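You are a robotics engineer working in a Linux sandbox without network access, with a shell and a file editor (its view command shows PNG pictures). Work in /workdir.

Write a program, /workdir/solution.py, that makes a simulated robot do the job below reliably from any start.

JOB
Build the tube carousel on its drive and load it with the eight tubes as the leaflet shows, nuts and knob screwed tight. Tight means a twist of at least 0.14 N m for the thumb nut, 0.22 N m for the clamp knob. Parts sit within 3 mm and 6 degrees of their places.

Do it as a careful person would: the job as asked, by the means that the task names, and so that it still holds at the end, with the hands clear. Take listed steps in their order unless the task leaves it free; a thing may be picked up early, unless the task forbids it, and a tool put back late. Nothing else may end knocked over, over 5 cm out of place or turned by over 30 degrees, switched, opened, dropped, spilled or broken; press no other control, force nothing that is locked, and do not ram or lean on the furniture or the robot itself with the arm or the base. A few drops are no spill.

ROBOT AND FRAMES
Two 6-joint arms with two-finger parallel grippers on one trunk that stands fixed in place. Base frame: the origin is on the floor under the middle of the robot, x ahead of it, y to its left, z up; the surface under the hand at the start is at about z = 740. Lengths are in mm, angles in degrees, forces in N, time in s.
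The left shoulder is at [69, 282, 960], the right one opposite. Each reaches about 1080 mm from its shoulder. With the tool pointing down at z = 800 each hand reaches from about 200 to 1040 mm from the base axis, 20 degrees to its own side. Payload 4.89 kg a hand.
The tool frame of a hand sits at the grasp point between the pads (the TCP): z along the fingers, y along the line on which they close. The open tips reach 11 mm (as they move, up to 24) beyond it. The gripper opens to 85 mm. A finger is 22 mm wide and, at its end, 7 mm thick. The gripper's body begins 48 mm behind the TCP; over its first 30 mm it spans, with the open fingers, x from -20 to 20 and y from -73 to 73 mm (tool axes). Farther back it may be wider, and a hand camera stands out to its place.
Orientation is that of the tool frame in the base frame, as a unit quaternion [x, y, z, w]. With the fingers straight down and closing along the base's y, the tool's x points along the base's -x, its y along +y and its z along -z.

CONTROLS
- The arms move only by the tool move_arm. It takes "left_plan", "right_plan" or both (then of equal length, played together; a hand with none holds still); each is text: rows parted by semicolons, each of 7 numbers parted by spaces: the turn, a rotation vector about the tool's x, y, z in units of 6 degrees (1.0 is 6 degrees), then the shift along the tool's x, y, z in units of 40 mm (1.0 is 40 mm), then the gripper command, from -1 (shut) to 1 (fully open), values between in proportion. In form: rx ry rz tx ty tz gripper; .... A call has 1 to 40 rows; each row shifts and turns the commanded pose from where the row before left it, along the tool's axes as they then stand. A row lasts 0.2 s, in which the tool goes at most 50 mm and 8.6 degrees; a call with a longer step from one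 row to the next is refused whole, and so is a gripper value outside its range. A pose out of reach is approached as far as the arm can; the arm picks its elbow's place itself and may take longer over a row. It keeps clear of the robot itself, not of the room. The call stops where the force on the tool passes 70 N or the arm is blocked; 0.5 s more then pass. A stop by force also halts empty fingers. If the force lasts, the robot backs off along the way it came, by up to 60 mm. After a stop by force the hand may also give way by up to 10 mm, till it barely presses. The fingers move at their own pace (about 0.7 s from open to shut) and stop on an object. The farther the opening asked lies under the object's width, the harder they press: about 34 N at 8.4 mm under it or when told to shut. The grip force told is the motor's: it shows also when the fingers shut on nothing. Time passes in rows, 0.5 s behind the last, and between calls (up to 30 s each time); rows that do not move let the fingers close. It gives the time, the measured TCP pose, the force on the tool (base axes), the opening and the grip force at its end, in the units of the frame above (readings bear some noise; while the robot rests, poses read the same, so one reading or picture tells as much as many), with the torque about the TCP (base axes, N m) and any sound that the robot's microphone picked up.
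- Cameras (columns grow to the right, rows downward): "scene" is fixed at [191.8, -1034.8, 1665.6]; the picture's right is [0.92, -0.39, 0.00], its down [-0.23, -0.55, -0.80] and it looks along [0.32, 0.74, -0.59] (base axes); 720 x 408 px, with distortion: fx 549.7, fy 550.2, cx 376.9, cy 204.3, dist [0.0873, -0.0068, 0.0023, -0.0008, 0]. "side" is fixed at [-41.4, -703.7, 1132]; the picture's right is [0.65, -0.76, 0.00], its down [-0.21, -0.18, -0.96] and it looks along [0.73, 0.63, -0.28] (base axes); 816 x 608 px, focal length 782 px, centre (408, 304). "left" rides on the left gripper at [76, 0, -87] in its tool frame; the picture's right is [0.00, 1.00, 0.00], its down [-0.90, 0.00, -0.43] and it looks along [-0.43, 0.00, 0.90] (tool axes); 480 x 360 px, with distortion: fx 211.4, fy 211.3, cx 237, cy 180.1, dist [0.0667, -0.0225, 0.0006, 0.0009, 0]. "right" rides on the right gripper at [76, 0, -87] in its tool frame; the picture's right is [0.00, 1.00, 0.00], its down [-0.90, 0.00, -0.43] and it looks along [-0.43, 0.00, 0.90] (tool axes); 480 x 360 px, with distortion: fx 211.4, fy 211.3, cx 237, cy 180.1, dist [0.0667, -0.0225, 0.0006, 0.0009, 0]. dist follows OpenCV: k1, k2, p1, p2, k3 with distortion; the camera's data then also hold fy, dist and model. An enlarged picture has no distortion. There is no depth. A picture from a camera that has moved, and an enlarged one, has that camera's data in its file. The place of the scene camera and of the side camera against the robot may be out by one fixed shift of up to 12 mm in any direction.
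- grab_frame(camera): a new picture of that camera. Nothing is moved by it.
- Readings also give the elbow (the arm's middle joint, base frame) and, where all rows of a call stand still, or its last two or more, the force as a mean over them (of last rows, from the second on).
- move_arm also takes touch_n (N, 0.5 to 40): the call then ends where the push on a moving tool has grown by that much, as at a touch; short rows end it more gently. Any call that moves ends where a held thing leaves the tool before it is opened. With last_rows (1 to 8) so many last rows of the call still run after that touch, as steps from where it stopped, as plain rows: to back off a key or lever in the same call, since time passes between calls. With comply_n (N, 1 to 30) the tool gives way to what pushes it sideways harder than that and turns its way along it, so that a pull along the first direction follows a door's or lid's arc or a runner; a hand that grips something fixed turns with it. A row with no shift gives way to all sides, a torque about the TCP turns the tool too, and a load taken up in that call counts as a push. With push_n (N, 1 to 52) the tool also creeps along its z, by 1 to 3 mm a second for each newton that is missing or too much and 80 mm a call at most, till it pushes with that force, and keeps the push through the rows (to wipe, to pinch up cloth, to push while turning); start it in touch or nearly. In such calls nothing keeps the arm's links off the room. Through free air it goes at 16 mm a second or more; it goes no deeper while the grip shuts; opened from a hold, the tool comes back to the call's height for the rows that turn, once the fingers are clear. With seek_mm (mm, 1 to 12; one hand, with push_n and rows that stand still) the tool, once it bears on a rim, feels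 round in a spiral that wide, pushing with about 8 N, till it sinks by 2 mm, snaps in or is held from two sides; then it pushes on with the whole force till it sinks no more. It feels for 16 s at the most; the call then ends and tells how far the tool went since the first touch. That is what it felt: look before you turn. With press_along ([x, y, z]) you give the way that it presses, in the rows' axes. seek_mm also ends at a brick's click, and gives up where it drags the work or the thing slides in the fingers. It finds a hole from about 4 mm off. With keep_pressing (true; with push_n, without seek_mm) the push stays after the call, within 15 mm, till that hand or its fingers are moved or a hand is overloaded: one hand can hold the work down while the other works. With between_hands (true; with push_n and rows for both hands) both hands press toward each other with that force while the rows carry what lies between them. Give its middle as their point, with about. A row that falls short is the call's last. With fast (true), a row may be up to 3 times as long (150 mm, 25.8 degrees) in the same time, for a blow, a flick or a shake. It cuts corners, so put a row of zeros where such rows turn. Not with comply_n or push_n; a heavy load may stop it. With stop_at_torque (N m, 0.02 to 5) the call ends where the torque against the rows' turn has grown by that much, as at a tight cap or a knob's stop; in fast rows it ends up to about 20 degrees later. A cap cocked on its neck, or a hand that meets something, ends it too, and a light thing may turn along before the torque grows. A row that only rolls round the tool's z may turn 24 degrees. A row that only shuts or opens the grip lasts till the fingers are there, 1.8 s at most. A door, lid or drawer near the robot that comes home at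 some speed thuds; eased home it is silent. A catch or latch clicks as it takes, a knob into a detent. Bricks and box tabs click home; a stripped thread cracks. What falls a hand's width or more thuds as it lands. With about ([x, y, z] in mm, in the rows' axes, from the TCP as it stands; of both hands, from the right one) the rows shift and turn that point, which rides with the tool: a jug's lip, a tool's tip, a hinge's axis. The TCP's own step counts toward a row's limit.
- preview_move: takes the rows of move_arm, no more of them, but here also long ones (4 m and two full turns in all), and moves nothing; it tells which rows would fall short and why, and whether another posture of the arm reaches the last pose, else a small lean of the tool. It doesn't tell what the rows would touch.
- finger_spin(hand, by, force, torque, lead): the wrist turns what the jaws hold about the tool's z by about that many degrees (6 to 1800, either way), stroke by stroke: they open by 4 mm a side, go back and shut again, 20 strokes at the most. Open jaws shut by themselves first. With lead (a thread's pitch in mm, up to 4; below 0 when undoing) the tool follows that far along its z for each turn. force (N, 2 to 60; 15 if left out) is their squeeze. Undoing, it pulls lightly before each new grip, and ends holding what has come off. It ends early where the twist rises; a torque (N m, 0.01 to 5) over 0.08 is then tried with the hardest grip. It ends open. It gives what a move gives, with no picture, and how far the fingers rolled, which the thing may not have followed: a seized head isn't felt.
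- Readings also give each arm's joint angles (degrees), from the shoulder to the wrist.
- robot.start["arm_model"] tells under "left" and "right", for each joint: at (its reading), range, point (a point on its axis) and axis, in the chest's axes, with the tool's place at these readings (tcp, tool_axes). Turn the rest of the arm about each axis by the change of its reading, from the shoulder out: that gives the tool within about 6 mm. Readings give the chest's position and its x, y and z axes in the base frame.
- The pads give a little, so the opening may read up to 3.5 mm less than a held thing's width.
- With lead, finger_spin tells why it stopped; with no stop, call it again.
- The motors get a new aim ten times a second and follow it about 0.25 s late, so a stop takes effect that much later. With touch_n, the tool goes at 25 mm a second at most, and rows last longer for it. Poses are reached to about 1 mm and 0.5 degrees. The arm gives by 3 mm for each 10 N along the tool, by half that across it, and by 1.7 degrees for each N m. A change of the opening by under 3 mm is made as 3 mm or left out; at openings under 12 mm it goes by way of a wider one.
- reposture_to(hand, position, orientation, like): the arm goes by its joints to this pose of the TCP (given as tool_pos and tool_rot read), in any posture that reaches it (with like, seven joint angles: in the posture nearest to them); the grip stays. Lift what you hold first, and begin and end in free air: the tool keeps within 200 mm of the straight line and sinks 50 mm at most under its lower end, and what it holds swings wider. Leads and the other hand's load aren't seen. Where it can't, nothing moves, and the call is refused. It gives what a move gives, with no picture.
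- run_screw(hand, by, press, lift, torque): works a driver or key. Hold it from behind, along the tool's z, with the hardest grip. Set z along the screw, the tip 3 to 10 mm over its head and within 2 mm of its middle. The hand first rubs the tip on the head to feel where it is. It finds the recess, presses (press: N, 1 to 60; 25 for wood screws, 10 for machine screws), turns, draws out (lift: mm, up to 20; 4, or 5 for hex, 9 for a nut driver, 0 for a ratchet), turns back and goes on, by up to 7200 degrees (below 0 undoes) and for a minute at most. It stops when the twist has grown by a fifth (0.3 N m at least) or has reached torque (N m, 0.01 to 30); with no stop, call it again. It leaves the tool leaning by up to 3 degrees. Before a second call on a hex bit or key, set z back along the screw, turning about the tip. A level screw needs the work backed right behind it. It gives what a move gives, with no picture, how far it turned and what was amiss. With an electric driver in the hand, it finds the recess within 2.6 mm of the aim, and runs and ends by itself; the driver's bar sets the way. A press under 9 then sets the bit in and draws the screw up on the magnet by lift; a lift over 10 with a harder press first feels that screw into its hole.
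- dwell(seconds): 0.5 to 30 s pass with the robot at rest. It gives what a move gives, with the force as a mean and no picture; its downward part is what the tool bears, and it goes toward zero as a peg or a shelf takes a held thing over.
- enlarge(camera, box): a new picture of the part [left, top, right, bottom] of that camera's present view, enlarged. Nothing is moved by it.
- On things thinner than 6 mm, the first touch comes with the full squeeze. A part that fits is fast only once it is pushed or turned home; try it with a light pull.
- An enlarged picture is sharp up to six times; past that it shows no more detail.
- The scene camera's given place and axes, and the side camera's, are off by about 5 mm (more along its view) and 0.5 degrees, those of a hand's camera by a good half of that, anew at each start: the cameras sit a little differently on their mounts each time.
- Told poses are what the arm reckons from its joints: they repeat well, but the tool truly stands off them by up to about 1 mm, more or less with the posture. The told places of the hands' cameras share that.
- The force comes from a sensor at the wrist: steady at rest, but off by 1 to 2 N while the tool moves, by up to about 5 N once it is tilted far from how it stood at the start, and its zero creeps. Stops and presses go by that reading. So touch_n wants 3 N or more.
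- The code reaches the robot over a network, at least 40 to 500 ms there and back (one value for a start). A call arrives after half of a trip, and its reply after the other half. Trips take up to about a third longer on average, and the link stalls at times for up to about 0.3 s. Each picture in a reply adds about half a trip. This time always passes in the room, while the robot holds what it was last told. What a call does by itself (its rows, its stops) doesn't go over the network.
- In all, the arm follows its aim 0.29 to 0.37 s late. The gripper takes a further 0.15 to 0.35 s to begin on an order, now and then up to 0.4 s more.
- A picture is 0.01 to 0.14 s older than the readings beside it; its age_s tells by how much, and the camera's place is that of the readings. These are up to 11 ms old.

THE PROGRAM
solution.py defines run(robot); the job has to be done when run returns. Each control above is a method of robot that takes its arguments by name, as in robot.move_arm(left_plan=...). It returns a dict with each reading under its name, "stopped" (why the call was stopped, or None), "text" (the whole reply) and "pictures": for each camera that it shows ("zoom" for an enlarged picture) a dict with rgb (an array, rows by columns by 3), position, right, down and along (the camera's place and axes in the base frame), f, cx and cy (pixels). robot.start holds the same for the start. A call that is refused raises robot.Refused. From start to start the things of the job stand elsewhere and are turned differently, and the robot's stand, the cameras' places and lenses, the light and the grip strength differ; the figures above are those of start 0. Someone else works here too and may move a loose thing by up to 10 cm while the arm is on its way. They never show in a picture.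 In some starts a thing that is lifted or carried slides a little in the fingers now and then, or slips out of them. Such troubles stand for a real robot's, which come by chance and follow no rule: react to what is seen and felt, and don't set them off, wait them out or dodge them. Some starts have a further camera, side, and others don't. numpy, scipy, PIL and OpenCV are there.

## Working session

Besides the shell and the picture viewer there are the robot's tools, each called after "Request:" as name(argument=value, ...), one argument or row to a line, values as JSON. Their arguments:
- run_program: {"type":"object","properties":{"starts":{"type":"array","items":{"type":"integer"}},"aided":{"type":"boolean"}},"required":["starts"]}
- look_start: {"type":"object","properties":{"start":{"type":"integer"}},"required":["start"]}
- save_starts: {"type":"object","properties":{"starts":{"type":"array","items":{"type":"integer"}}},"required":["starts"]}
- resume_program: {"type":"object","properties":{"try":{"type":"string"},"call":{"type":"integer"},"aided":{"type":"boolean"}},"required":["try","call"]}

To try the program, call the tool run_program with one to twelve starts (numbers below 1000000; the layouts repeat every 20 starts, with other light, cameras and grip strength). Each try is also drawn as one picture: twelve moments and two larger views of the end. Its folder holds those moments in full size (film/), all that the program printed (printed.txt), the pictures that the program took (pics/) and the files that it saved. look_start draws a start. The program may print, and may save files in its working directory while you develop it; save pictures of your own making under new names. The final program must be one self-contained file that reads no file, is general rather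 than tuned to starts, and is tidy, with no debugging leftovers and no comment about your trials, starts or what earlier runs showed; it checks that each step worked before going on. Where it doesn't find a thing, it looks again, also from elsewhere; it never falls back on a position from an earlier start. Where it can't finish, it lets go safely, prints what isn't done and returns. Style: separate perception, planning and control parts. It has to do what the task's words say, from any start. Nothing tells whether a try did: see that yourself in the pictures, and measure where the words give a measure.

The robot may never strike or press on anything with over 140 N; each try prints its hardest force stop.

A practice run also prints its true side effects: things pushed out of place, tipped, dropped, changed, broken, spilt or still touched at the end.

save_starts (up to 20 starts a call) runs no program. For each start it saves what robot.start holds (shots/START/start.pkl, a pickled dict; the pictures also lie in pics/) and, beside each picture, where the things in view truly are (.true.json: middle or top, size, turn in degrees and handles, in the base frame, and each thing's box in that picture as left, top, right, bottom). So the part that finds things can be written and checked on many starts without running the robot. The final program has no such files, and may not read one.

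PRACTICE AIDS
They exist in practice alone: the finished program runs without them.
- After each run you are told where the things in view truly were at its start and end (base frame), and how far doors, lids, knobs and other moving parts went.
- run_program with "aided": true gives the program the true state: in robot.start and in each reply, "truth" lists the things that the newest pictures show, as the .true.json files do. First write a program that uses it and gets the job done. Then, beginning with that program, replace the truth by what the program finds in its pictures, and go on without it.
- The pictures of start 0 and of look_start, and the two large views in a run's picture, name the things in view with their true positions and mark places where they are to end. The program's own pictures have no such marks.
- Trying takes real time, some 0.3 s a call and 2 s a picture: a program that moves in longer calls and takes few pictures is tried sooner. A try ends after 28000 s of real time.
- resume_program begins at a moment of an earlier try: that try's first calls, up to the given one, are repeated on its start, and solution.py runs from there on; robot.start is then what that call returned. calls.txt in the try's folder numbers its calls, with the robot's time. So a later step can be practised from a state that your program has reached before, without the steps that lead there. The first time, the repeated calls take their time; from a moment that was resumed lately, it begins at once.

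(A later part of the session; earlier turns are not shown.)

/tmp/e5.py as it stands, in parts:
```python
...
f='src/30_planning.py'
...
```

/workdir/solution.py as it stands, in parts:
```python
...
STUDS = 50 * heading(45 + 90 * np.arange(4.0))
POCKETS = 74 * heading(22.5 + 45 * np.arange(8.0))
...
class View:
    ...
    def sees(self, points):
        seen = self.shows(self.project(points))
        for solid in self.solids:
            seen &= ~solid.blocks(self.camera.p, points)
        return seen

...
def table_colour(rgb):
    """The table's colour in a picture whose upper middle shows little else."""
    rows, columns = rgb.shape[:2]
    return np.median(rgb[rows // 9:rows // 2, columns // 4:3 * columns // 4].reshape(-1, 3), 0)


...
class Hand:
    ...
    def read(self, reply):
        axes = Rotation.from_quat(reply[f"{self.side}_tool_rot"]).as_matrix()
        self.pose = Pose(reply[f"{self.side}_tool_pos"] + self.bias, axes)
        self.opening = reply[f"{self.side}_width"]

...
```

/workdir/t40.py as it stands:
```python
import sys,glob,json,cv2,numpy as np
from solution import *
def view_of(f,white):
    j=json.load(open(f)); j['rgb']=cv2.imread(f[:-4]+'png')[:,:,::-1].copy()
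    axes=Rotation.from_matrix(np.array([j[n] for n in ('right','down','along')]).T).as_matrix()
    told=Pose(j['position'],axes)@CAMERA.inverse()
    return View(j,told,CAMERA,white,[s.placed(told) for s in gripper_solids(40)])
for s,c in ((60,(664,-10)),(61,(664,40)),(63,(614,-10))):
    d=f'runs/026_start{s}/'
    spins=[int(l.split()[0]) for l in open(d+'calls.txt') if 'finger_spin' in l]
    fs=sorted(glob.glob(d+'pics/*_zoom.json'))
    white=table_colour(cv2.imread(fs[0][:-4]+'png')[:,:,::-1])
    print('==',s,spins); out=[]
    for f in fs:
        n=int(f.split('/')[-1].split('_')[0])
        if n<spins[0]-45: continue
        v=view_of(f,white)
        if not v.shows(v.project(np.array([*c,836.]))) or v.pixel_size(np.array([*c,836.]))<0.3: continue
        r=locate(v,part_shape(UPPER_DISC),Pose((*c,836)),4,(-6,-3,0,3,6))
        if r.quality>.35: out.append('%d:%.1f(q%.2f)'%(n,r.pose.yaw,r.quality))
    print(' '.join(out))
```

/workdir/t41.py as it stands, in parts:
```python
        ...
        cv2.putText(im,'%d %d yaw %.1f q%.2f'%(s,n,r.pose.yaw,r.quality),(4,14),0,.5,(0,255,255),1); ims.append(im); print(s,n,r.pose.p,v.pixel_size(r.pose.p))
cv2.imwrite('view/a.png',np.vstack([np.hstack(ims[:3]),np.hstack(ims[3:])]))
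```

Request:
run_program(
  starts=[72,73,74,75,76,77,78,79,80,81,83,84],
)

```text
start 72: the program ran to its end; ended at 1422 s after 569 calls; force stops 0; side effects: none; picture: runs/028_start72/film.png
truly, at the start (base frame, mm): thrust ring middle [378.0, 99.0, 746.0], turned 21.0 degrees; lower disc middle [579.0, 180.0, 772.0], turned 151.0 degrees; upper disc middle [662.0, -250.0, 751.0], turned -88.0 degrees; spacer middle [484.0, 7.0, 760.0], turned 106.0 degrees; spacer middle [890.0, 326.0, 760.0], turned 96.0 degrees; spacer middle [569.0, 451.0, 760.0], turned -145.0 degrees; spacer middle [585.0, 341.0, 760.0], turned -148.0 degrees; cream-capped saline tube middle [755.0, 300.0, 794.0], turned -90.0 degrees; cream-capped saline tube middle [803.0, 250.0, 794.0], turned -90.0 degrees; blue-capped broth tube middle [755.0, 200.0, 794.0], turned -90.0 degrees; blue-capped broth tube middle [803.0, 150.0, 794.0], turned -90.0 degrees; blue-capped broth tube middle [755.0, 250.0, 794.0], turned -90.0 degrees; blue-capped broth tube middle [803.0, 300.0, 794.0], turned -90.0 degrees; cream-capped saline tube middle [803.0, 200.0, 794.0], turned -90.0 degrees; cream-capped saline tube middle [755.0, 150.0, 794.0], turned -90.0 degrees; thumb nut middle [579.0, -407.0, 747.0], turned 64.0 degrees
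truly, at the end (base frame, mm): thrust ring middle [614.0, -10.0, 782.0], turned 18.0 degrees; lower disc middle [614.0, -10.0, 820.0], turned -180.0 degrees; upper disc middle [614.0, -11.0, 847.0], turned -90.0 degrees; spacer middle [578.0, -45.0, 816.0], turned 151.0 degrees; spacer middle [649.0, -45.0, 816.0], turned 66.0 degrees; spacer middle [649.0, 25.0, 816.0], turned -85.0 degrees; spacer middle [578.0, 26.0, 816.0], turned -178.0 degrees; cream-capped saline tube middle [642.0, -79.0, 842.0], turned -121.0 degrees; cream-capped saline tube middle [585.0, -78.0, 842.0], turned -120.0 degrees; blue-capped broth tube middle [643.0, 58.0, 842.0], turned -60.0 degrees; blue-capped broth tube middle [586.0, 58.0, 842.0], turned -60.0 degrees; blue-capped broth tube middle [682.0, 17.0, 842.0], turned -60.0 degrees; blue-capped broth tube middle [545.0, 17.0, 842.0], turned -165.0 degrees; cream-capped saline tube middle [546.0, -38.0, 842.0], turned -75.0 degrees; cream-capped saline tube middle [683.0, -39.0, 842.0], turned -105.0 degrees; thumb nut middle [578.0, -46.0, 847.0], turned 80.0 degrees
Setback: the clamp knob isn't where it was thought to be.
The carousel is built, tightened and loaded.

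start 73: the program ran to its end; ended at 1516 s after 569 calls; force stops 0; side effects: none; picture: runs/028_start73/film.png
truly, at the start (base frame, mm): thrust ring middle [349.0, 21.0, 746.0], turned 139.0 degrees; lower disc middle [623.0, 242.0, 772.0], turned -91.0 degrees; upper disc middle [651.0, -197.0, 751.0], turned -177.0 degrees; spacer middle [745.0, 4.0, 760.0], turned -128.0 degrees; spacer middle [908.0, 356.0, 760.0], turned -44.0 degrees; spacer middle [725.0, 413.0, 760.0], turned -132.0 degrees; spacer middle [601.0, 365.0, 760.0], turned -46.0 degrees; cream-capped saline tube middle [755.0, 300.0, 794.0], turned -90.0 degrees; cream-capped saline tube middle [803.0, 250.0, 794.0], turned -90.0 degrees; blue-capped broth tube middle [755.0, 200.0, 794.0], turned -90.0 degrees; blue-capped broth tube middle [803.0, 150.0, 794.0], turned -90.0 degrees; blue-capped broth tube middle [755.0, 250.0, 794.0], turned -90.0 degrees; blue-capped broth tube middle [803.0, 300.0, 794.0], turned -90.0 degrees; cream-capped saline tube middle [803.0, 200.0, 794.0], turned -90.0 degrees; cream-capped saline tube middle [755.0, 150.0, 794.0], turned -90.0 degrees; thumb nut middle [360.0, -160.0, 747.0], turned 85.0 degrees
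truly, at the end (base frame, mm): thrust ring middle [614.0, -10.0, 782.0], turned 155.0 degrees; lower disc middle [614.0, -10.0, 820.0], turned -90.0 degrees; upper disc middle [614.0, -10.0, 847.0], turned 180.0 degrees; spacer middle [579.0, -45.0, 816.0], turned -113.0 degrees; spacer middle [650.0, -45.0, 816.0], turned -91.0 degrees; spacer middle [650.0, 25.0, 816.0], turned -100.0 degrees; spacer middle [578.0, 25.0, 816.0], turned -92.0 degrees; cream-capped saline tube middle [642.0, -78.0, 842.0], turned -133.0 degrees; cream-capped saline tube middle [585.0, -79.0, 842.0], turned -131.0 degrees; blue-capped broth tube middle [642.0, 58.0, 842.0], turned -70.0 degrees; blue-capped broth tube middle [585.0, 59.0, 842.0], turned -61.0 degrees; blue-capped broth tube middle [682.0, 18.0, 842.0], turned -62.0 degrees; blue-capped broth tube middle [546.0, 19.0, 842.0], turned -166.0 degrees; cream-capped saline tube middle [545.0, -38.0, 842.0], turned -76.0 degrees; cream-capped saline tube middle [682.0, -39.0, 842.0], turned -105.0 degrees; thumb nut middle [579.0, -46.0, 847.0], turned 76.0 degrees
The carousel is built, tightened and loaded.

start 74: the program ran to its end; ended at 1273 s after 567 calls; force stops 0; side effects: none; picture: runs/028_start74/film.png
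truly, at the start (base frame, mm): thrust ring middle [738.0, -4.0, 746.0], turned 104.0 degrees; lower disc middle [485.0, 319.0, 772.0], turned -39.0 degrees; upper disc middle [644.0, -177.0, 751.0], turned 101.0 degrees; spacer middle [501.0, 98.0, 760.0], turned 27.0 degrees; spacer middle [654.0, 420.0, 760.0], turned 20.0 degrees; spacer middle [849.0, 359.0, 760.0], turned 39.0 degrees; spacer middle [718.0, 463.0, 760.0], turned 73.0 degrees; cream-capped saline tube middle [755.0, 300.0, 794.0], turned -90.0 degrees; cream-capped saline tube middle [803.0, 250.0, 794.0], turned -90.0 degrees; blue-capped broth tube middle [755.0, 200.0, 794.0], turned -90.0 degrees; blue-capped broth tube middle [803.0, 150.0, 794.0], turned -90.0 degrees; blue-capped broth tube middle [755.0, 250.0, 794.0], turned -90.0 degrees; blue-capped broth tube middle [803.0, 300.0, 794.0], turned -90.0 degrees; cream-capped saline tube middle [803.0, 200.0, 794.0], turned -90.0 degrees; cream-capped saline tube middle [755.0, 150.0, 794.0], turned -90.0 degrees; thumb nut middle [451.0, -100.0, 747.0], turned 34.0 degrees
truly, at the end (base frame, mm): thrust ring middle [615.0, -10.0, 782.0], turned 57.0 degrees; lower disc middle [614.0, -10.0, 820.0], turned 0.0 degrees; upper disc middle [614.0, -10.0, 847.0], turned 90.0 degrees; spacer middle [579.0, 26.0, 816.0], turned 11.0 degrees; spacer middle [649.0, -45.0, 816.0], turned 5.0 degrees; spacer middle [649.0, 26.0, 816.0], turned 53.0 degrees; spacer middle [579.0, -45.0, 816.0], turned 27.0 degrees; cream-capped saline tube middle [642.0, -78.0, 842.0], turned -120.0 degrees; cream-capped saline tube middle [586.0, -78.0, 842.0], turned -120.0 degrees; blue-capped broth tube middle [642.0, 59.0, 842.0], turned -60.0 degrees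; blue-capped broth tube middle [585.0, 57.0, 842.0], turned -60.0 degrees; blue-capped broth tube middle [682.0, 17.0, 842.0], turned -60.0 degrees; blue-capped broth tube middle [546.0, 18.0, 842.0], turned -166.0 degrees; cream-capped saline tube middle [545.0, -38.0, 842.0], turned -75.0 degrees; cream-capped saline tube middle [683.0, -38.0, 842.0], turned -105.0 degrees; thumb nut middle [579.0, 25.0, 847.0], turned 24.0 degrees
Setback: the thrust ring isn't where it was thought to be.
The carousel is built, tightened and loaded.

start 75: the program ran to its end; ended at 1268 s after 573 calls; force stops 0; side effects: none; picture: runs/028_start75/film.png
truly, at the start (base frame, mm): thrust ring middle [734.0, -22.0, 746.0], turned -159.0 degrees; lower disc middle [345.0, 252.0, 772.0], turned -165.0 degrees; upper disc middle [600.0, -232.0, 751.0], turned 81.0 degrees; spacer middle [881.0, 147.0, 760.0], turned -10.0 degrees; spacer middle [910.0, 278.0, 760.0], turned 14.0 degrees; spacer middle [556.0, 156.0, 760.0], turned 150.0 degrees; spacer middle [495.0, 351.0, 760.0], turned 157.0 degrees; cream-capped saline tube middle [755.0, 300.0, 794.0], turned -90.0 degrees; cream-capped saline tube middle [803.0, 250.0, 794.0], turned -90.0 degrees; blue-capped broth tube middle [755.0, 200.0, 794.0], turned -90.0 degrees; blue-capped broth tube middle [803.0, 150.0, 794.0], turned -90.0 degrees; blue-capped broth tube middle [755.0, 250.0, 794.0], turned -90.0 degrees; blue-capped broth tube middle [803.0, 300.0, 794.0], turned -90.0 degrees; cream-capped saline tube middle [803.0, 200.0, 794.0], turned -90.0 degrees; cream-capped saline tube middle [755.0, 150.0, 794.0], turned -90.0 degrees; thumb nut middle [415.0, 28.0, 747.0], turned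 159.0 degrees
truly, at the end (base frame, mm): thrust ring middle [615.0, -9.0, 782.0], turned -141.0 degrees; lower disc middle [614.0, -10.0, 820.0], turned -179.0 degrees; upper disc middle [614.0, -10.0, 847.0], turned 90.0 degrees; spacer middle [579.0, -46.0, 816.0], turned 65.0 degrees; spacer middle [650.0, -46.0, 816.0], turned 13.0 degrees; spacer middle [649.0, 25.0, 816.0], turned 180.0 degrees; spacer middle [579.0, 25.0, 816.0], turned 113.0 degrees; cream-capped saline tube middle [643.0, -78.0, 842.0], turned -107.0 degrees; cream-capped saline tube middle [586.0, -79.0, 842.0], turned -120.0 degrees; blue-capped broth tube middle [642.0, 58.0, 842.0], turned -58.0 degrees; blue-capped broth tube middle [585.0, 58.0, 842.0], turned -75.0 degrees; blue-capped broth tube middle [682.0, 18.0, 842.0], turned -75.0 degrees; blue-capped broth tube middle [545.0, 17.0, 842.0], turned -165.0 degrees; cream-capped saline tube middle [545.0, -39.0, 842.0], turned -86.0 degrees; cream-capped saline tube middle [683.0, -38.0, 842.0], turned -105.0 degrees; thumb nut middle [579.0, 25.0, 847.0], turned 136.0 degrees
The carousel is built, tightened and loaded.

start 76: the program ran to its end; ended at 1468 s after 591 calls; force stops 0; side effects: none; picture: runs/028_start76/film.png
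truly, at the start (base frame, mm): thrust ring middle [462.0, 354.0, 746.0], turned -82.0 degrees; lower disc middle [676.0, 234.0, 772.0], turned -84.0 degrees; upper disc middle [700.0, -155.0, 751.0], turned -84.0 degrees; spacer middle [504.0, 239.0, 760.0], turned -131.0 degrees; spacer middle [482.0, 168.0, 760.0], turned -175.0 degrees; spacer middle [938.0, 227.0, 760.0], turned 141.0 degrees; spacer middle [805.0, 157.0, 760.0], turned 128.0 degrees; cream-capped saline tube middle [805.0, 350.0, 794.0], turned -90.0 degrees; cream-capped saline tube middle [853.0, 300.0, 794.0], turned -90.0 degrees; blue-capped broth tube middle [805.0, 250.0, 794.0], turned -90.0 degrees; blue-capped broth tube middle [853.0, 200.0, 794.0], turned -90.0 degrees; blue-capped broth tube middle [805.0, 300.0, 794.0], turned -90.0 degrees; blue-capped broth tube middle [853.0, 350.0, 794.0], turned -90.0 degrees; cream-capped saline tube middle [853.0, 250.0, 794.0], turned -90.0 degrees; cream-capped saline tube middle [805.0, 200.0, 794.0], turned -90.0 degrees; thumb nut middle [356.0, -7.0, 747.0], turned 131.0 degrees
truly, at the end (base frame, mm): thrust ring middle [664.0, 40.0, 782.0], turned -114.0 degrees; lower disc middle [664.0, 40.0, 820.0], turned -90.0 degrees; upper disc middle [663.0, 40.0, 847.0], turned -90.0 degrees; spacer middle [699.0, 75.0, 816.0], turned -117.0 degrees; spacer middle [629.0, 5.0, 816.0], turned -145.0 degrees; spacer middle [699.0, 5.0, 816.0], turned 171.0 degrees; spacer middle [629.0, 76.0, 816.0], turned 23.0 degrees; cream-capped saline tube middle [692.0, -29.0, 842.0], turned -121.0 degrees; cream-capped saline tube middle [636.0, -28.0, 842.0], turned -122.0 degrees; blue-capped broth tube middle [692.0, 108.0, 842.0], turned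 -61.0 degrees; blue-capped broth tube middle [635.0, 108.0, 842.0], turned -60.0 degrees; blue-capped broth tube middle [732.0, 67.0, 842.0], turned -150.0 degrees; blue-capped broth tube middle [596.0, 69.0, 842.0], turned -151.0 degrees; cream-capped saline tube middle [595.0, 11.0, 842.0], turned -75.0 degrees; cream-capped saline tube middle [732.0, 11.0, 842.0], turned -103.0 degrees; thumb nut middle [699.0, 75.0, 847.0], turned 95.0 degrees
Setback: the fingers closed to 12.8 mm, not on the thumb nut.
The carousel is built, tightened and loaded.

start 77: the program ran to its end; ended at 1338 s after 598 calls; force stops 0; side effects: none; picture: runs/028_start77/film.png
truly, at the start (base frame, mm): thrust ring middle [482.0, -81.0, 746.0], turned 116.0 degrees; lower disc middle [617.0, 234.0, 772.0], turned -92.0 degrees; upper disc middle [650.0, -161.0, 751.0], turned -90.0 degrees; spacer middle [485.0, 508.0, 760.0], turned 134.0 degrees; spacer middle [925.0, 324.0, 760.0], turned 162.0 degrees; spacer middle [622.0, 406.0, 760.0], turned -1.0 degrees; spacer middle [457.0, 310.0, 760.0], turned -112.0 degrees; cream-capped saline tube middle [755.0, 350.0, 794.0], turned -90.0 degrees; cream-capped saline tube middle [803.0, 300.0, 794.0], turned -90.0 degrees; blue-capped broth tube middle [755.0, 250.0, 794.0], turned -90.0 degrees; blue-capped broth tube middle [803.0, 200.0, 794.0], turned -90.0 degrees; blue-capped broth tube middle [755.0, 300.0, 794.0], turned -90.0 degrees; blue-capped broth tube middle [803.0, 350.0, 794.0], turned -90.0 degrees; cream-capped saline tube middle [803.0, 250.0, 794.0], turned -90.0 degrees; cream-capped saline tube middle [755.0, 200.0, 794.0], turned -90.0 degrees; thumb nut middle [473.0, 145.0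, 747.0], turned -101.0 degrees
truly, at the end (base frame, mm): thrust ring middle [614.0, 41.0, 782.0], turned 84.0 degrees; lower disc middle [614.0, 40.0, 820.0], turned -91.0 degrees; upper disc middle [614.0, 40.0, 847.0], turned -91.0 degrees; spacer middle [649.0, 75.0, 816.0], turned 179.0 degrees; spacer middle [578.0, 5.0, 816.0], turned -139.0 degrees; spacer middle [649.0, 5.0, 816.0], turned -53.0 degrees; spacer middle [578.0, 76.0, 816.0], turned -129.0 degrees; cream-capped saline tube middle [642.0, -28.0, 842.0], turned -120.0 degrees; cream-capped saline tube middle [586.0, -28.0, 842.0], turned -120.0 degrees; blue-capped broth tube middle [644.0, 108.0, 842.0], turned -59.0 degrees; blue-capped broth tube middle [587.0, 108.0, 842.0], turned -60.0 degrees; blue-capped broth tube middle [682.0, 68.0, 842.0], turned -150.0 degrees; blue-capped broth tube middle [546.0, 69.0, 842.0], turned -152.0 degrees; cream-capped saline tube middle [546.0, 12.0, 842.0], turned -77.0 degrees; cream-capped saline tube middle [682.0, 11.0, 842.0], turned -121.0 degrees; thumb nut middle [650.0, 75.0, 847.0], turned -111.0 degrees
Setback: the thrust ring slipped out of the fingers.
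Setback: the blue-capped tube slipped out of the fingers.
The carousel is built, tightened and loaded.

start 78: the program ran to its end; ended at 1289 s after 580 calls; force stops 0; side effects: none; picture: runs/028_start78/film.png
truly, at the start (base frame, mm): thrust ring middle [467.0, 76.0, 746.0], turned 5.0 degrees; lower disc middle [614.0, 190.0, 772.0], turned -81.0 degrees; upper disc middle [647.0, -210.0, 751.0], turned 158.0 degrees; spacer middle [669.0, 441.0, 760.0], turned -130.0 degrees; spacer middle [432.0, 238.0, 760.0], turned -174.0 degrees; spacer middle [728.0, 419.0, 760.0], turned -9.0 degrees; spacer middle [858.0, 330.0, 760.0], turned 30.0 degrees; cream-capped saline tube middle [755.0, 300.0, 794.0], turned -90.0 degrees; cream-capped saline tube middle [803.0, 250.0, 794.0], turned -90.0 degrees; blue-capped broth tube middle [755.0, 200.0, 794.0], turned -90.0 degrees; blue-capped broth tube middle [803.0, 150.0, 794.0], turned -90.0 degrees; blue-capped broth tube middle [755.0, 250.0, 794.0], turned -90.0 degrees; blue-capped broth tube middle [803.0, 300.0, 794.0], turned -90.0 degrees; cream-capped saline tube middle [803.0, 200.0, 794.0], turned -90.0 degrees; cream-capped saline tube middle [755.0, 150.0, 794.0], turned -90.0 degrees; thumb nut middle [730.0, 4.0, 747.0], turned -95.0 degrees
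truly, at the end (base frame, mm): thrust ring middle [615.0, -10.0, 782.0], turned 8.0 degrees; lower disc middle [614.0, -10.0, 820.0], turned -90.0 degrees; upper disc middle [614.0, -9.0, 847.0], turned 180.0 degrees; spacer middle [579.0, -45.0, 816.0], turned -145.0 degrees; spacer middle [579.0, 25.0, 816.0], turned 156.0 degrees; spacer middle [650.0, -45.0, 816.0], turned -9.0 degrees; spacer middle [650.0, 26.0, 816.0], turned 45.0 degrees; cream-capped saline tube middle [642.0, -78.0, 842.0], turned -121.0 degrees; cream-capped saline tube middle [586.0, -78.0, 842.0], turned -120.0 degrees; blue-capped broth tube middle [642.0, 59.0, 842.0], turned -59.0 degrees; blue-capped broth tube middle [585.0, 59.0, 842.0], turned -60.0 degrees; blue-capped broth tube middle [682.0, 19.0, 842.0], turned -60.0 degrees; blue-capped broth tube middle [545.0, 19.0, 842.0], turned -166.0 degrees; cream-capped saline tube middle [545.0, -38.0, 842.0], turned -75.0 degrees; cream-capped saline tube middle [682.0, -38.0, 842.0], turned -105.0 degrees; thumb nut middle [579.0, 25.0, 847.0], turned -130.0 degrees
The carousel is built, tightened and loaded.

start 79: the program ran to its end; ended at 1442 s after 636 calls; force stops 0; side effects: none; picture: runs/028_start79/film.png
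truly, at the start (base frame, mm): thrust ring middle [450.0, 155.0, 746.0], turned -105.0 degrees; lower disc middle [613.0, 173.0, 772.0], turned -88.0 degrees; upper disc middle [619.0, -179.0, 751.0], turned -165.0 degrees; spacer middle [304.0, 130.0, 760.0], turned -95.0 degrees; spacer middle [487.0, 273.0, 760.0], turned -61.0 degrees; spacer middle [608.0, 315.0, 760.0], turned -97.0 degrees; spacer middle [625.0, 454.0, 760.0], turned 50.0 degrees; cream-capped saline tube middle [755.0, 300.0, 794.0], turned -90.0 degrees; cream-capped saline tube middle [803.0, 250.0, 794.0], turned -90.0 degrees; blue-capped broth tube middle [755.0, 200.0, 794.0], turned -90.0 degrees; blue-capped broth tube middle [803.0, 150.0, 794.0], turned -90.0 degrees; blue-capped broth tube middle [755.0, 250.0, 794.0], turned -90.0 degrees; blue-capped broth tube middle [803.0, 300.0, 794.0], turned -90.0 degrees; cream-capped saline tube middle [803.0, 200.0, 794.0], turned -90.0 degrees; cream-capped saline tube middle [755.0, 150.0, 794.0], turned -90.0 degrees; thumb nut middle [395.0, -219.0, 747.0], turned -107.0 degrees
truly, at the end (base frame, mm): thrust ring middle [615.0, -10.0, 782.0], turned -121.0 degrees; lower disc middle [614.0, -10.0, 820.0], turned -91.0 degrees; upper disc middle [614.0, -10.0, 847.0], turned -90.0 degrees; spacer middle [579.0, 25.0, 816.0], turned -84.0 degrees; spacer middle [650.0, 24.0, 816.0], turned -48.0 degrees; spacer middle [649.0, -47.0, 816.0], turned -128.0 degrees; spacer middle [578.0, -45.0, 816.0], turned 19.0 degrees; cream-capped saline tube middle [643.0, -79.0, 842.0], turned -120.0 degrees; cream-capped saline tube middle [586.0, -79.0, 842.0], turned -120.0 degrees; blue-capped broth tube middle [642.0, 58.0, 842.0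], turned -60.0 degrees; blue-capped broth tube middle [586.0, 58.0, 842.0], turned -75.0 degrees; blue-capped broth tube middle [682.0, 18.0, 842.0], turned -74.0 degrees; blue-capped broth tube middle [545.0, 18.0, 842.0], turned -152.0 degrees; cream-capped saline tube middle [546.0, -39.0, 842.0], turned -74.0 degrees; cream-capped saline tube middle [683.0, -39.0, 842.0], turned -104.0 degrees; thumb nut middle [578.0, -45.0, 847.0], turned -99.0 degrees
Setback: the upper disc isn't in the fingers as it should be.
Setback: the thumb nut slipped out of the fingers.
Setback: the thumb nut slipped out of the fingers.
The carousel is built, tightened and loaded.

start 80: the program ran to its end; ended at 1588 s after 580 calls; force stops 0; side effects: none; picture: runs/028_start80/film.png
truly, at the start (base frame, mm): thrust ring middle [506.0, -94.0, 746.0], turned -76.0 degrees; lower disc middle [642.0, 231.0, 772.0], turned -94.0 degrees; upper disc middle [693.0, -253.0, 751.0], turned -90.0 degrees; spacer middle [764.0, 434.0, 760.0], turned 144.0 degrees; spacer middle [946.0, 157.0, 760.0], turned 164.0 degrees; spacer middle [712.0, 436.0, 760.0], turned -96.0 degrees; spacer middle [931.0, 347.0, 760.0], turned -76.0 degrees; cream-capped saline tube middle [805.0, 300.0, 794.0], turned -90.0 degrees; cream-capped saline tube middle [853.0, 250.0, 794.0], turned -90.0 degrees; blue-capped broth tube middle [805.0, 200.0, 794.0], turned -90.0 degrees; blue-capped broth tube middle [853.0, 150.0, 794.0], turned -90.0 degrees; blue-capped broth tube middle [805.0, 250.0, 794.0], turned -90.0 degrees; blue-capped broth tube middle [853.0, 300.0, 794.0], turned -90.0 degrees; cream-capped saline tube middle [853.0, 200.0, 794.0], turned -90.0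 degrees; cream-capped saline tube middle [805.0, 150.0, 794.0], turned -90.0 degrees; thumb nut middle [440.0, -33.0, 747.0], turned 14.0 degrees
truly, at the end (base frame, mm): thrust ring middle [664.0, -11.0, 782.0], turned -66.0 degrees; lower disc middle [664.0, -10.0, 820.0], turned -90.0 degrees; upper disc middle [664.0, -10.0, 847.0], turned -90.0 degrees; spacer middle [629.0, 26.0, 816.0], turned 82.0 degrees; spacer middle [628.0, -46.0, 816.0], turned -107.0 degrees; spacer middle [699.0, -45.0, 816.0], turned -81.0 degrees; spacer middle [700.0, 26.0, 816.0], turned -61.0 degrees; cream-capped saline tube middle [692.0, -78.0, 842.0], turned -120.0 degrees; cream-capped saline tube middle [635.0, -79.0, 842.0], turned -120.0 degrees; blue-capped broth tube middle [693.0, 58.0, 842.0], turned -62.0 degrees; blue-capped broth tube middle [636.0, 58.0, 842.0], turned -47.0 degrees; blue-capped broth tube middle [733.0, 18.0, 842.0], turned -60.0 degrees; blue-capped broth tube middle [596.0, 18.0, 842.0], turned -158.0 degrees; cream-capped saline tube middle [596.0, -39.0, 842.0], turned -76.0 degrees; cream-capped saline tube middle [733.0, -40.0, 842.0], turned -105.0 degrees; thumb nut middle [700.0, 25.0, 847.0], turned 81.0 degrees
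Setback: the thumb nut slipped out of the fingers.
The carousel is built, tightened and loaded.

start 81: the program ran to its end; ended at 1466 s after 586 calls; force stops 0; side effects: none; picture: runs/028_start81/film.png
truly, at the start (base frame, mm): thrust ring middle [425.0, 24.0, 746.0], turned -40.0 degrees; lower disc middle [660.0, 285.0, 772.0], turned -101.0 degrees; upper disc middle [697.0, -174.0, 751.0], turned -91.0 degrees; spacer middle [514.0, -19.0, 760.0], turned 47.0 degrees; spacer middle [995.0, 330.0, 760.0], turned -46.0 degrees; spacer middle [594.0, 422.0, 760.0], turned 50.0 degrees; spacer middle [702.0, 555.0, 760.0], turned -98.0 degrees; cream-capped saline tube middle [805.0, 350.0, 794.0], turned -90.0 degrees; cream-capped saline tube middle [853.0, 300.0, 794.0], turned -90.0 degrees; blue-capped broth tube middle [805.0, 250.0, 794.0], turned -90.0 degrees; blue-capped broth tube middle [853.0, 200.0, 794.0], turned -90.0 degrees; blue-capped broth tube middle [805.0, 300.0, 794.0], turned -90.0 degrees; blue-capped broth tube middle [853.0, 350.0, 794.0], turned -90.0 degrees; cream-capped saline tube middle [853.0, 250.0, 794.0], turned -90.0 degrees; cream-capped saline tube middle [805.0, 200.0, 794.0], turned -90.0 degrees; thumb nut middle [561.0, -45.0, 747.0], turned 22.0 degrees
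truly, at the end (base frame, mm): thrust ring middle [664.0, 40.0, 782.0], turned -30.0 degrees; lower disc middle [664.0, 40.0, 820.0], turned -90.0 degrees; upper disc middle [664.0, 40.0, 847.0], turned -90.0 degrees; spacer middle [629.0, 5.0, 816.0], turned 48.0 degrees; spacer middle [700.0, 5.0, 816.0], turned -90.0 degrees; spacer middle [628.0, 76.0, 816.0], turned 19.0 degrees; spacer middle [699.0, 76.0, 816.0], turned -23.0 degrees; cream-capped saline tube middle [693.0, -27.0, 842.0], turned -120.0 degrees; cream-capped saline tube middle [636.0, -27.0, 842.0], turned -121.0 degrees; blue-capped broth tube middle [693.0, 108.0, 842.0], turned -60.0 degrees; blue-capped broth tube middle [636.0, 109.0, 842.0], turned -61.0 degrees; blue-capped broth tube middle [733.0, 69.0, 842.0], turned -150.0 degrees; blue-capped broth tube middle [596.0, 69.0, 842.0], turned -151.0 degrees; cream-capped saline tube middle [596.0, 12.0, 842.0], turned -58.0 degrees; cream-capped saline tube middle [732.0, 13.0, 842.0], turned -105.0 degrees; thumb nut middle [699.0, 76.0, 847.0], turned -7.0 degrees
Setback: the thumb nut isn't where it was thought to be.
The carousel is built, tightened and loaded.

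start 83: the program ran to its end; ended at 1233 s after 564 calls; force stops 0; side effects: none; picture: runs/028_start83/film.png
truly, at the start (base frame, mm): thrust ring middle [604.0, 420.0, 746.0], turned 156.0 degrees; lower disc middle [583.0, 230.0, 772.0], turned -88.0 degrees; upper disc middle [643.0, -233.0, 751.0], turned -76.0 degrees; spacer middle [446.0, 94.0, 760.0], turned -78.0 degrees; spacer middle [504.0, 429.0, 760.0], turned -160.0 degrees; spacer middle [827.0, 423.0, 760.0], turned 158.0 degrees; spacer middle [665.0, 367.0, 760.0], turned -96.0 degrees; cream-capped saline tube middle [755.0, 300.0, 794.0], turned -90.0 degrees; cream-capped saline tube middle [803.0, 250.0, 794.0], turned -90.0 degrees; blue-capped broth tube middle [755.0, 200.0, 794.0], turned -90.0 degrees; blue-capped broth tube middle [803.0, 150.0, 794.0], turned -90.0 degrees; blue-capped broth tube middle [755.0, 250.0, 794.0], turned -90.0 degrees; blue-capped broth tube middle [803.0, 300.0, 794.0], turned -90.0 degrees; cream-capped saline tube middle [803.0, 200.0, 794.0], turned -90.0 degrees; cream-capped saline tube middle [755.0, 150.0, 794.0], turned -90.0 degrees; thumb nut middle [469.0, -253.0, 747.0], turned 26.0 degrees
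truly, at the end (base frame, mm): thrust ring middle [613.0, -10.0, 782.0], turned 104.0 degrees; lower disc middle [614.0, -10.0, 820.0], turned -90.0 degrees; upper disc middle [614.0, -10.0, 847.0], turned -90.0 degrees; spacer middle [579.0, 25.0, 816.0], turned -78.0 degrees; spacer middle [649.0, 25.0, 816.0], turned -130.0 degrees; spacer middle [579.0, -46.0, 816.0], turned 143.0 degrees; spacer middle [650.0, -46.0, 816.0], turned -142.0 degrees; cream-capped saline tube middle [643.0, -79.0, 842.0], turned -120.0 degrees; cream-capped saline tube middle [586.0, -79.0, 842.0], turned -114.0 degrees; blue-capped broth tube middle [643.0, 58.0, 842.0], turned -44.0 degrees; blue-capped broth tube middle [586.0, 58.0, 842.0], turned -75.0 degrees; blue-capped broth tube middle [683.0, 18.0, 842.0], turned -60.0 degrees; blue-capped broth tube middle [546.0, 18.0, 842.0], turned -164.0 degrees; cream-capped saline tube middle [545.0, -39.0, 842.0], turned -75.0 degrees; cream-capped saline tube middle [682.0, -39.0, 842.0], turned -105.0 degrees; thumb nut middle [650.0, -45.0, 847.0], turned 44.0 degrees
The carousel is built, tightened and loaded.

start 84: the program ran to its end; ended at 1423 s after 664 calls; force stops 0; side effects: none; picture: runs/028_start84/film.png
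truly, at the start (base frame, mm): thrust ring middle [410.0, -129.0, 746.0], turned 20.0 degrees; lower disc middle [583.0, 189.0, 772.0], turned -76.0 degrees; upper disc middle [668.0, -424.0, 751.0], turned 3.0 degrees; spacer middle [388.0, 40.0, 760.0], turned -148.0 degrees; spacer middle [680.0, 414.0, 760.0], turned -70.0 degrees; spacer middle [397.0, 285.0, 760.0], turned 77.0 degrees; spacer middle [866.0, 141.0, 760.0], turned -105.0 degrees; cream-capped saline tube middle [755.0, 300.0, 794.0], turned -90.0 degrees; cream-capped saline tube middle [803.0, 250.0, 794.0], turned -90.0 degrees; blue-capped broth tube middle [755.0, 200.0, 794.0], turned -90.0 degrees; blue-capped broth tube middle [803.0, 150.0, 794.0], turned -90.0 degrees; blue-capped broth tube middle [755.0, 250.0, 794.0], turned -90.0 degrees; blue-capped broth tube middle [803.0, 300.0, 794.0], turned -90.0 degrees; cream-capped saline tube middle [803.0, 200.0, 794.0], turned -90.0 degrees; cream-capped saline tube middle [755.0, 150.0, 794.0], turned -90.0 degrees; thumb nut middle [502.0, -185.0, 747.0], turned -155.0 degrees
truly, at the end (base frame, mm): thrust ring middle [613.0, -10.0, 782.0], turned 38.0 degrees; lower disc middle [614.0, -10.0, 820.0], turned -90.0 degrees; upper disc middle [614.0, -10.0, 847.0], turned 0.0 degrees; spacer middle [578.0, -45.0, 816.0], turned -159.0 degrees; spacer middle [650.0, 26.0, 816.0], turned -40.0 degrees; spacer middle [579.0, 26.0, 816.0], turned 46.0 degrees; spacer middle [649.0, -46.0, 816.0], turned -61.0 degrees; cream-capped saline tube middle [642.0, -79.0, 842.0], turned -120.0 degrees; cream-capped saline tube middle [586.0, -79.0, 842.0], turned -120.0 degrees; blue-capped broth tube middle [644.0, 58.0, 842.0], turned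 -60.0 degrees; blue-capped broth tube middle [587.0, 58.0, 842.0], turned -74.0 degrees; blue-capped broth tube middle [683.0, 18.0, 842.0], turned -75.0 degrees; blue-capped broth tube middle [545.0, 19.0, 842.0], turned -147.0 degrees; cream-capped saline tube middle [546.0, -39.0, 842.0], turned -75.0 degrees; cream-capped saline tube middle [683.0, -39.0, 842.0], turned -107.0 degrees; thumb nut middle [649.0, -46.0, 847.0], turned -149.0 degrees
Setback: the spacer slipped out of the fingers.
Setback: the spacer slipped out of the fingers.
Setback: the upper disc isn't where it was thought to be.
Setback: the thumb nut slipped out of the fingers.
The carousel is built, tightened and loaded.
```

```bash
cd /workdir; md5sum solution.py runs/028_start84/solution.py; cat > t43.py <<'EOF'
exec(open('t40.py').read().split('for s,c in')[0])
T={72:((614,-10),[(642,-79),(585,-78),(643,58),(586,58),(682,17),(545,17),(546,-38),(683,-39)]),
73:((614,-10),[(642,-78),(585,-79),(642,58),(585,59),(682,18),(546,19),(545,-38),(682,-39)]),
74:((614,-10),[(642,-78),(586,-78),(642,59),(585,57),(682,17),(546,18),(545,-38),(683,-38)]),
75:((614,-10),[(643,-78),(586,-79),(642,58),(585,58),(682,18),(545,17),(545,-39),(683,-38)]),
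76:((664,40),[(692,-29),(636,-28),(692,108),(635,108),(732,67),(596,69),(595,11),(732,11)]),
77:((614,40),[(642,-28),(586,-28),(644,108),(587,108),(682,68),(546,69),(546,12),(682,11)]),
78:((614,-10),[(642,-78),(586,-78),(642,59),(585,59),(682,19),(545,19),(545,-38),(682,-38)]),
79:((614,-10),[(643,-79),(586,-79),(642,58),(586,58),(682,18),(545,18),(546,-39),(683,-39)]),
80:((664,-10),[(692,-78),(635,-79),(693,58),(636,58),(733,18),(596,18),(596,-39),(733,-40)]),
81:((664,40),[(693,-27),(636,-27),(693,108),(636,109),(733,69),(596,69),(596,12),(732,13)]),
83:((614,-10),[(643,-79),(586,-79),(643,58),(586,58),(683,18),(546,18),(545,-39),(682,-39)]),
84:((614,-10),[(642,-79),(586,-79),(644,58),(587,58),(683,18),(545,19),(546,-39),(683,-39)])}
ims=[]
for s,(c,t) in T.items():
    d=f'runs/028_start{s}/'; fs=sorted(glob.glob(d+'pics/*_zoom.json'))
    enl=[int(l.split()[0]) for l in open(d+'calls.txt') if 'enlarge' in l]
    spins=[int(l.split()[0]) for l in open(d+'calls.txt') if 'finger_spin' in l]
    print(s,'worst tube offset %.1f'%max(np.linalg.norm(POCKETS[:,:2]+c-p,axis=1).min() for p in np.array(t)),'tightenings',len(spins))
    late=[f for f,call in zip(fs,enl) if call>spins[-1]]
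    white=table_colour(cv2.imread(fs[0][:-4]+'png')[:,:,::-1])
    def score(f):
        v=view_of(f,white); pts=np.array([*c,854.])+STUDS
        return (int(v.sees(pts).sum()), int(f.split('/')[-1].split('_')[0]))
    im=cv2.imread(max(late,key=score)[:-4]+'png'); cv2.putText(im,str(s),(4,20),0,.7,(0,255,255),2); ims.append(cv2.resize(im,(400,300),interpolation=cv2.INTER_AREA))
cv2.imwrite('view/a.png',np.vstack([np.hstack(ims[i:i+4]) for i in range(0,12,4)]))
EOF
python3 t43.py; cat runs/028_start*/printed.txt | sort | uniq -c; grep -c "slipped" runs/028_start*/printed.txt | grep -v ":0"; grep -n -i "open(\|pickle\|truth\|start [0-9]\|trial\|debug" solution.py
```

```text
a49c7c0e162c985f1adaa0f3fc82f0d7  solution.py
a49c7c0e162c985f1adaa0f3fc82f0d7  runs/028_start84/solution.py
72 worst tube offset 1.5 tightenings 5
73 worst tube offset 0.9 tightenings 5
74 worst tube offset 1.5 tightenings 5
75 worst tube offset 1.5 tightenings 5
76 worst tube offset 1.4 tightenings 5
77 worst tube offset 1.7 tightenings 5
78 worst tube offset 0.9 tightenings 5
79 worst tube offset 0.9 tightenings 5
80 worst tube offset 1.8 tightenings 5
81 worst tube offset 1.5 tightenings 5
83 worst tube offset 0.9 tightenings 5
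84 worst tube offset 1.7 tightenings 5
      1 Setback: the blue-capped tube slipped out of the fingers.
      1 Setback: the clamp knob isn't where it was thought to be.
      1 Setback: the fingers closed to 12.8 mm, not on the thumb nut.
      2 Setback: the spacer slipped out of the fingers.
      1 Setback: the thrust ring isn't where it was thought to be.
      1 Setback: the thrust ring slipped out of the fingers.
      1 Setback: the thumb nut isn't where it was thought to be.
      4 Setback: the thumb nut slipped out of the fingers.
      1 Setback: the upper disc isn't in the fingers as it should be.
      1 Setback: the upper disc isn't where it was thought to be.
     12 The carousel is built, tightened and loaded.
runs/028_start77/printed.txt:2
runs/028_start79/printed.txt:2
runs/028_start80/printed.txt:1
runs/028_start84/printed.txt:3
```

View /workdir/view/a.png

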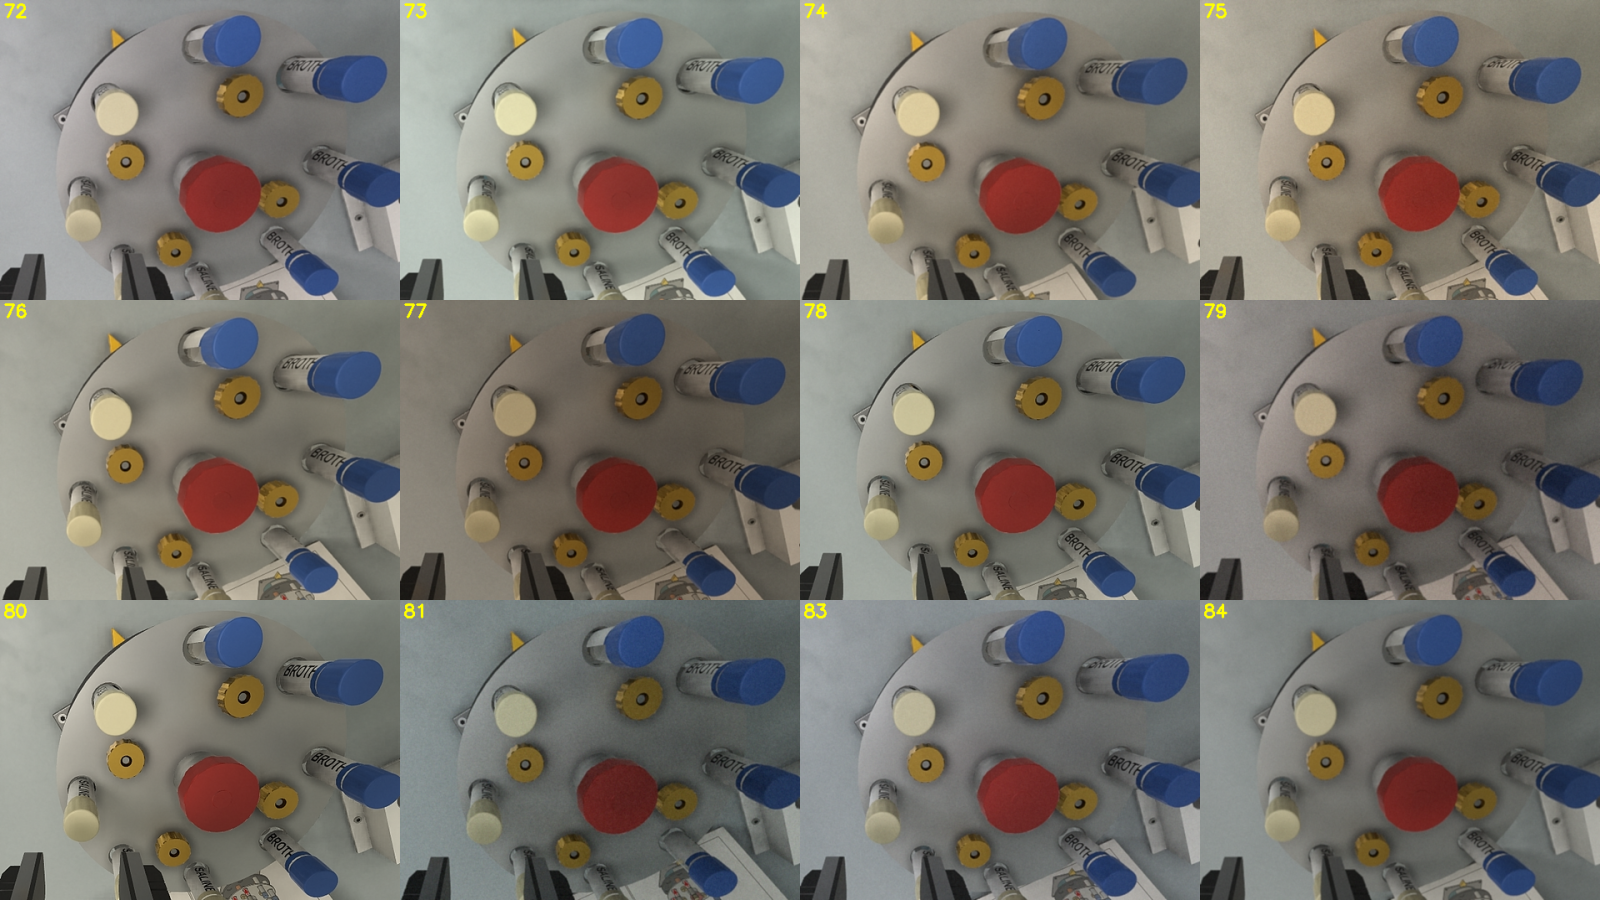

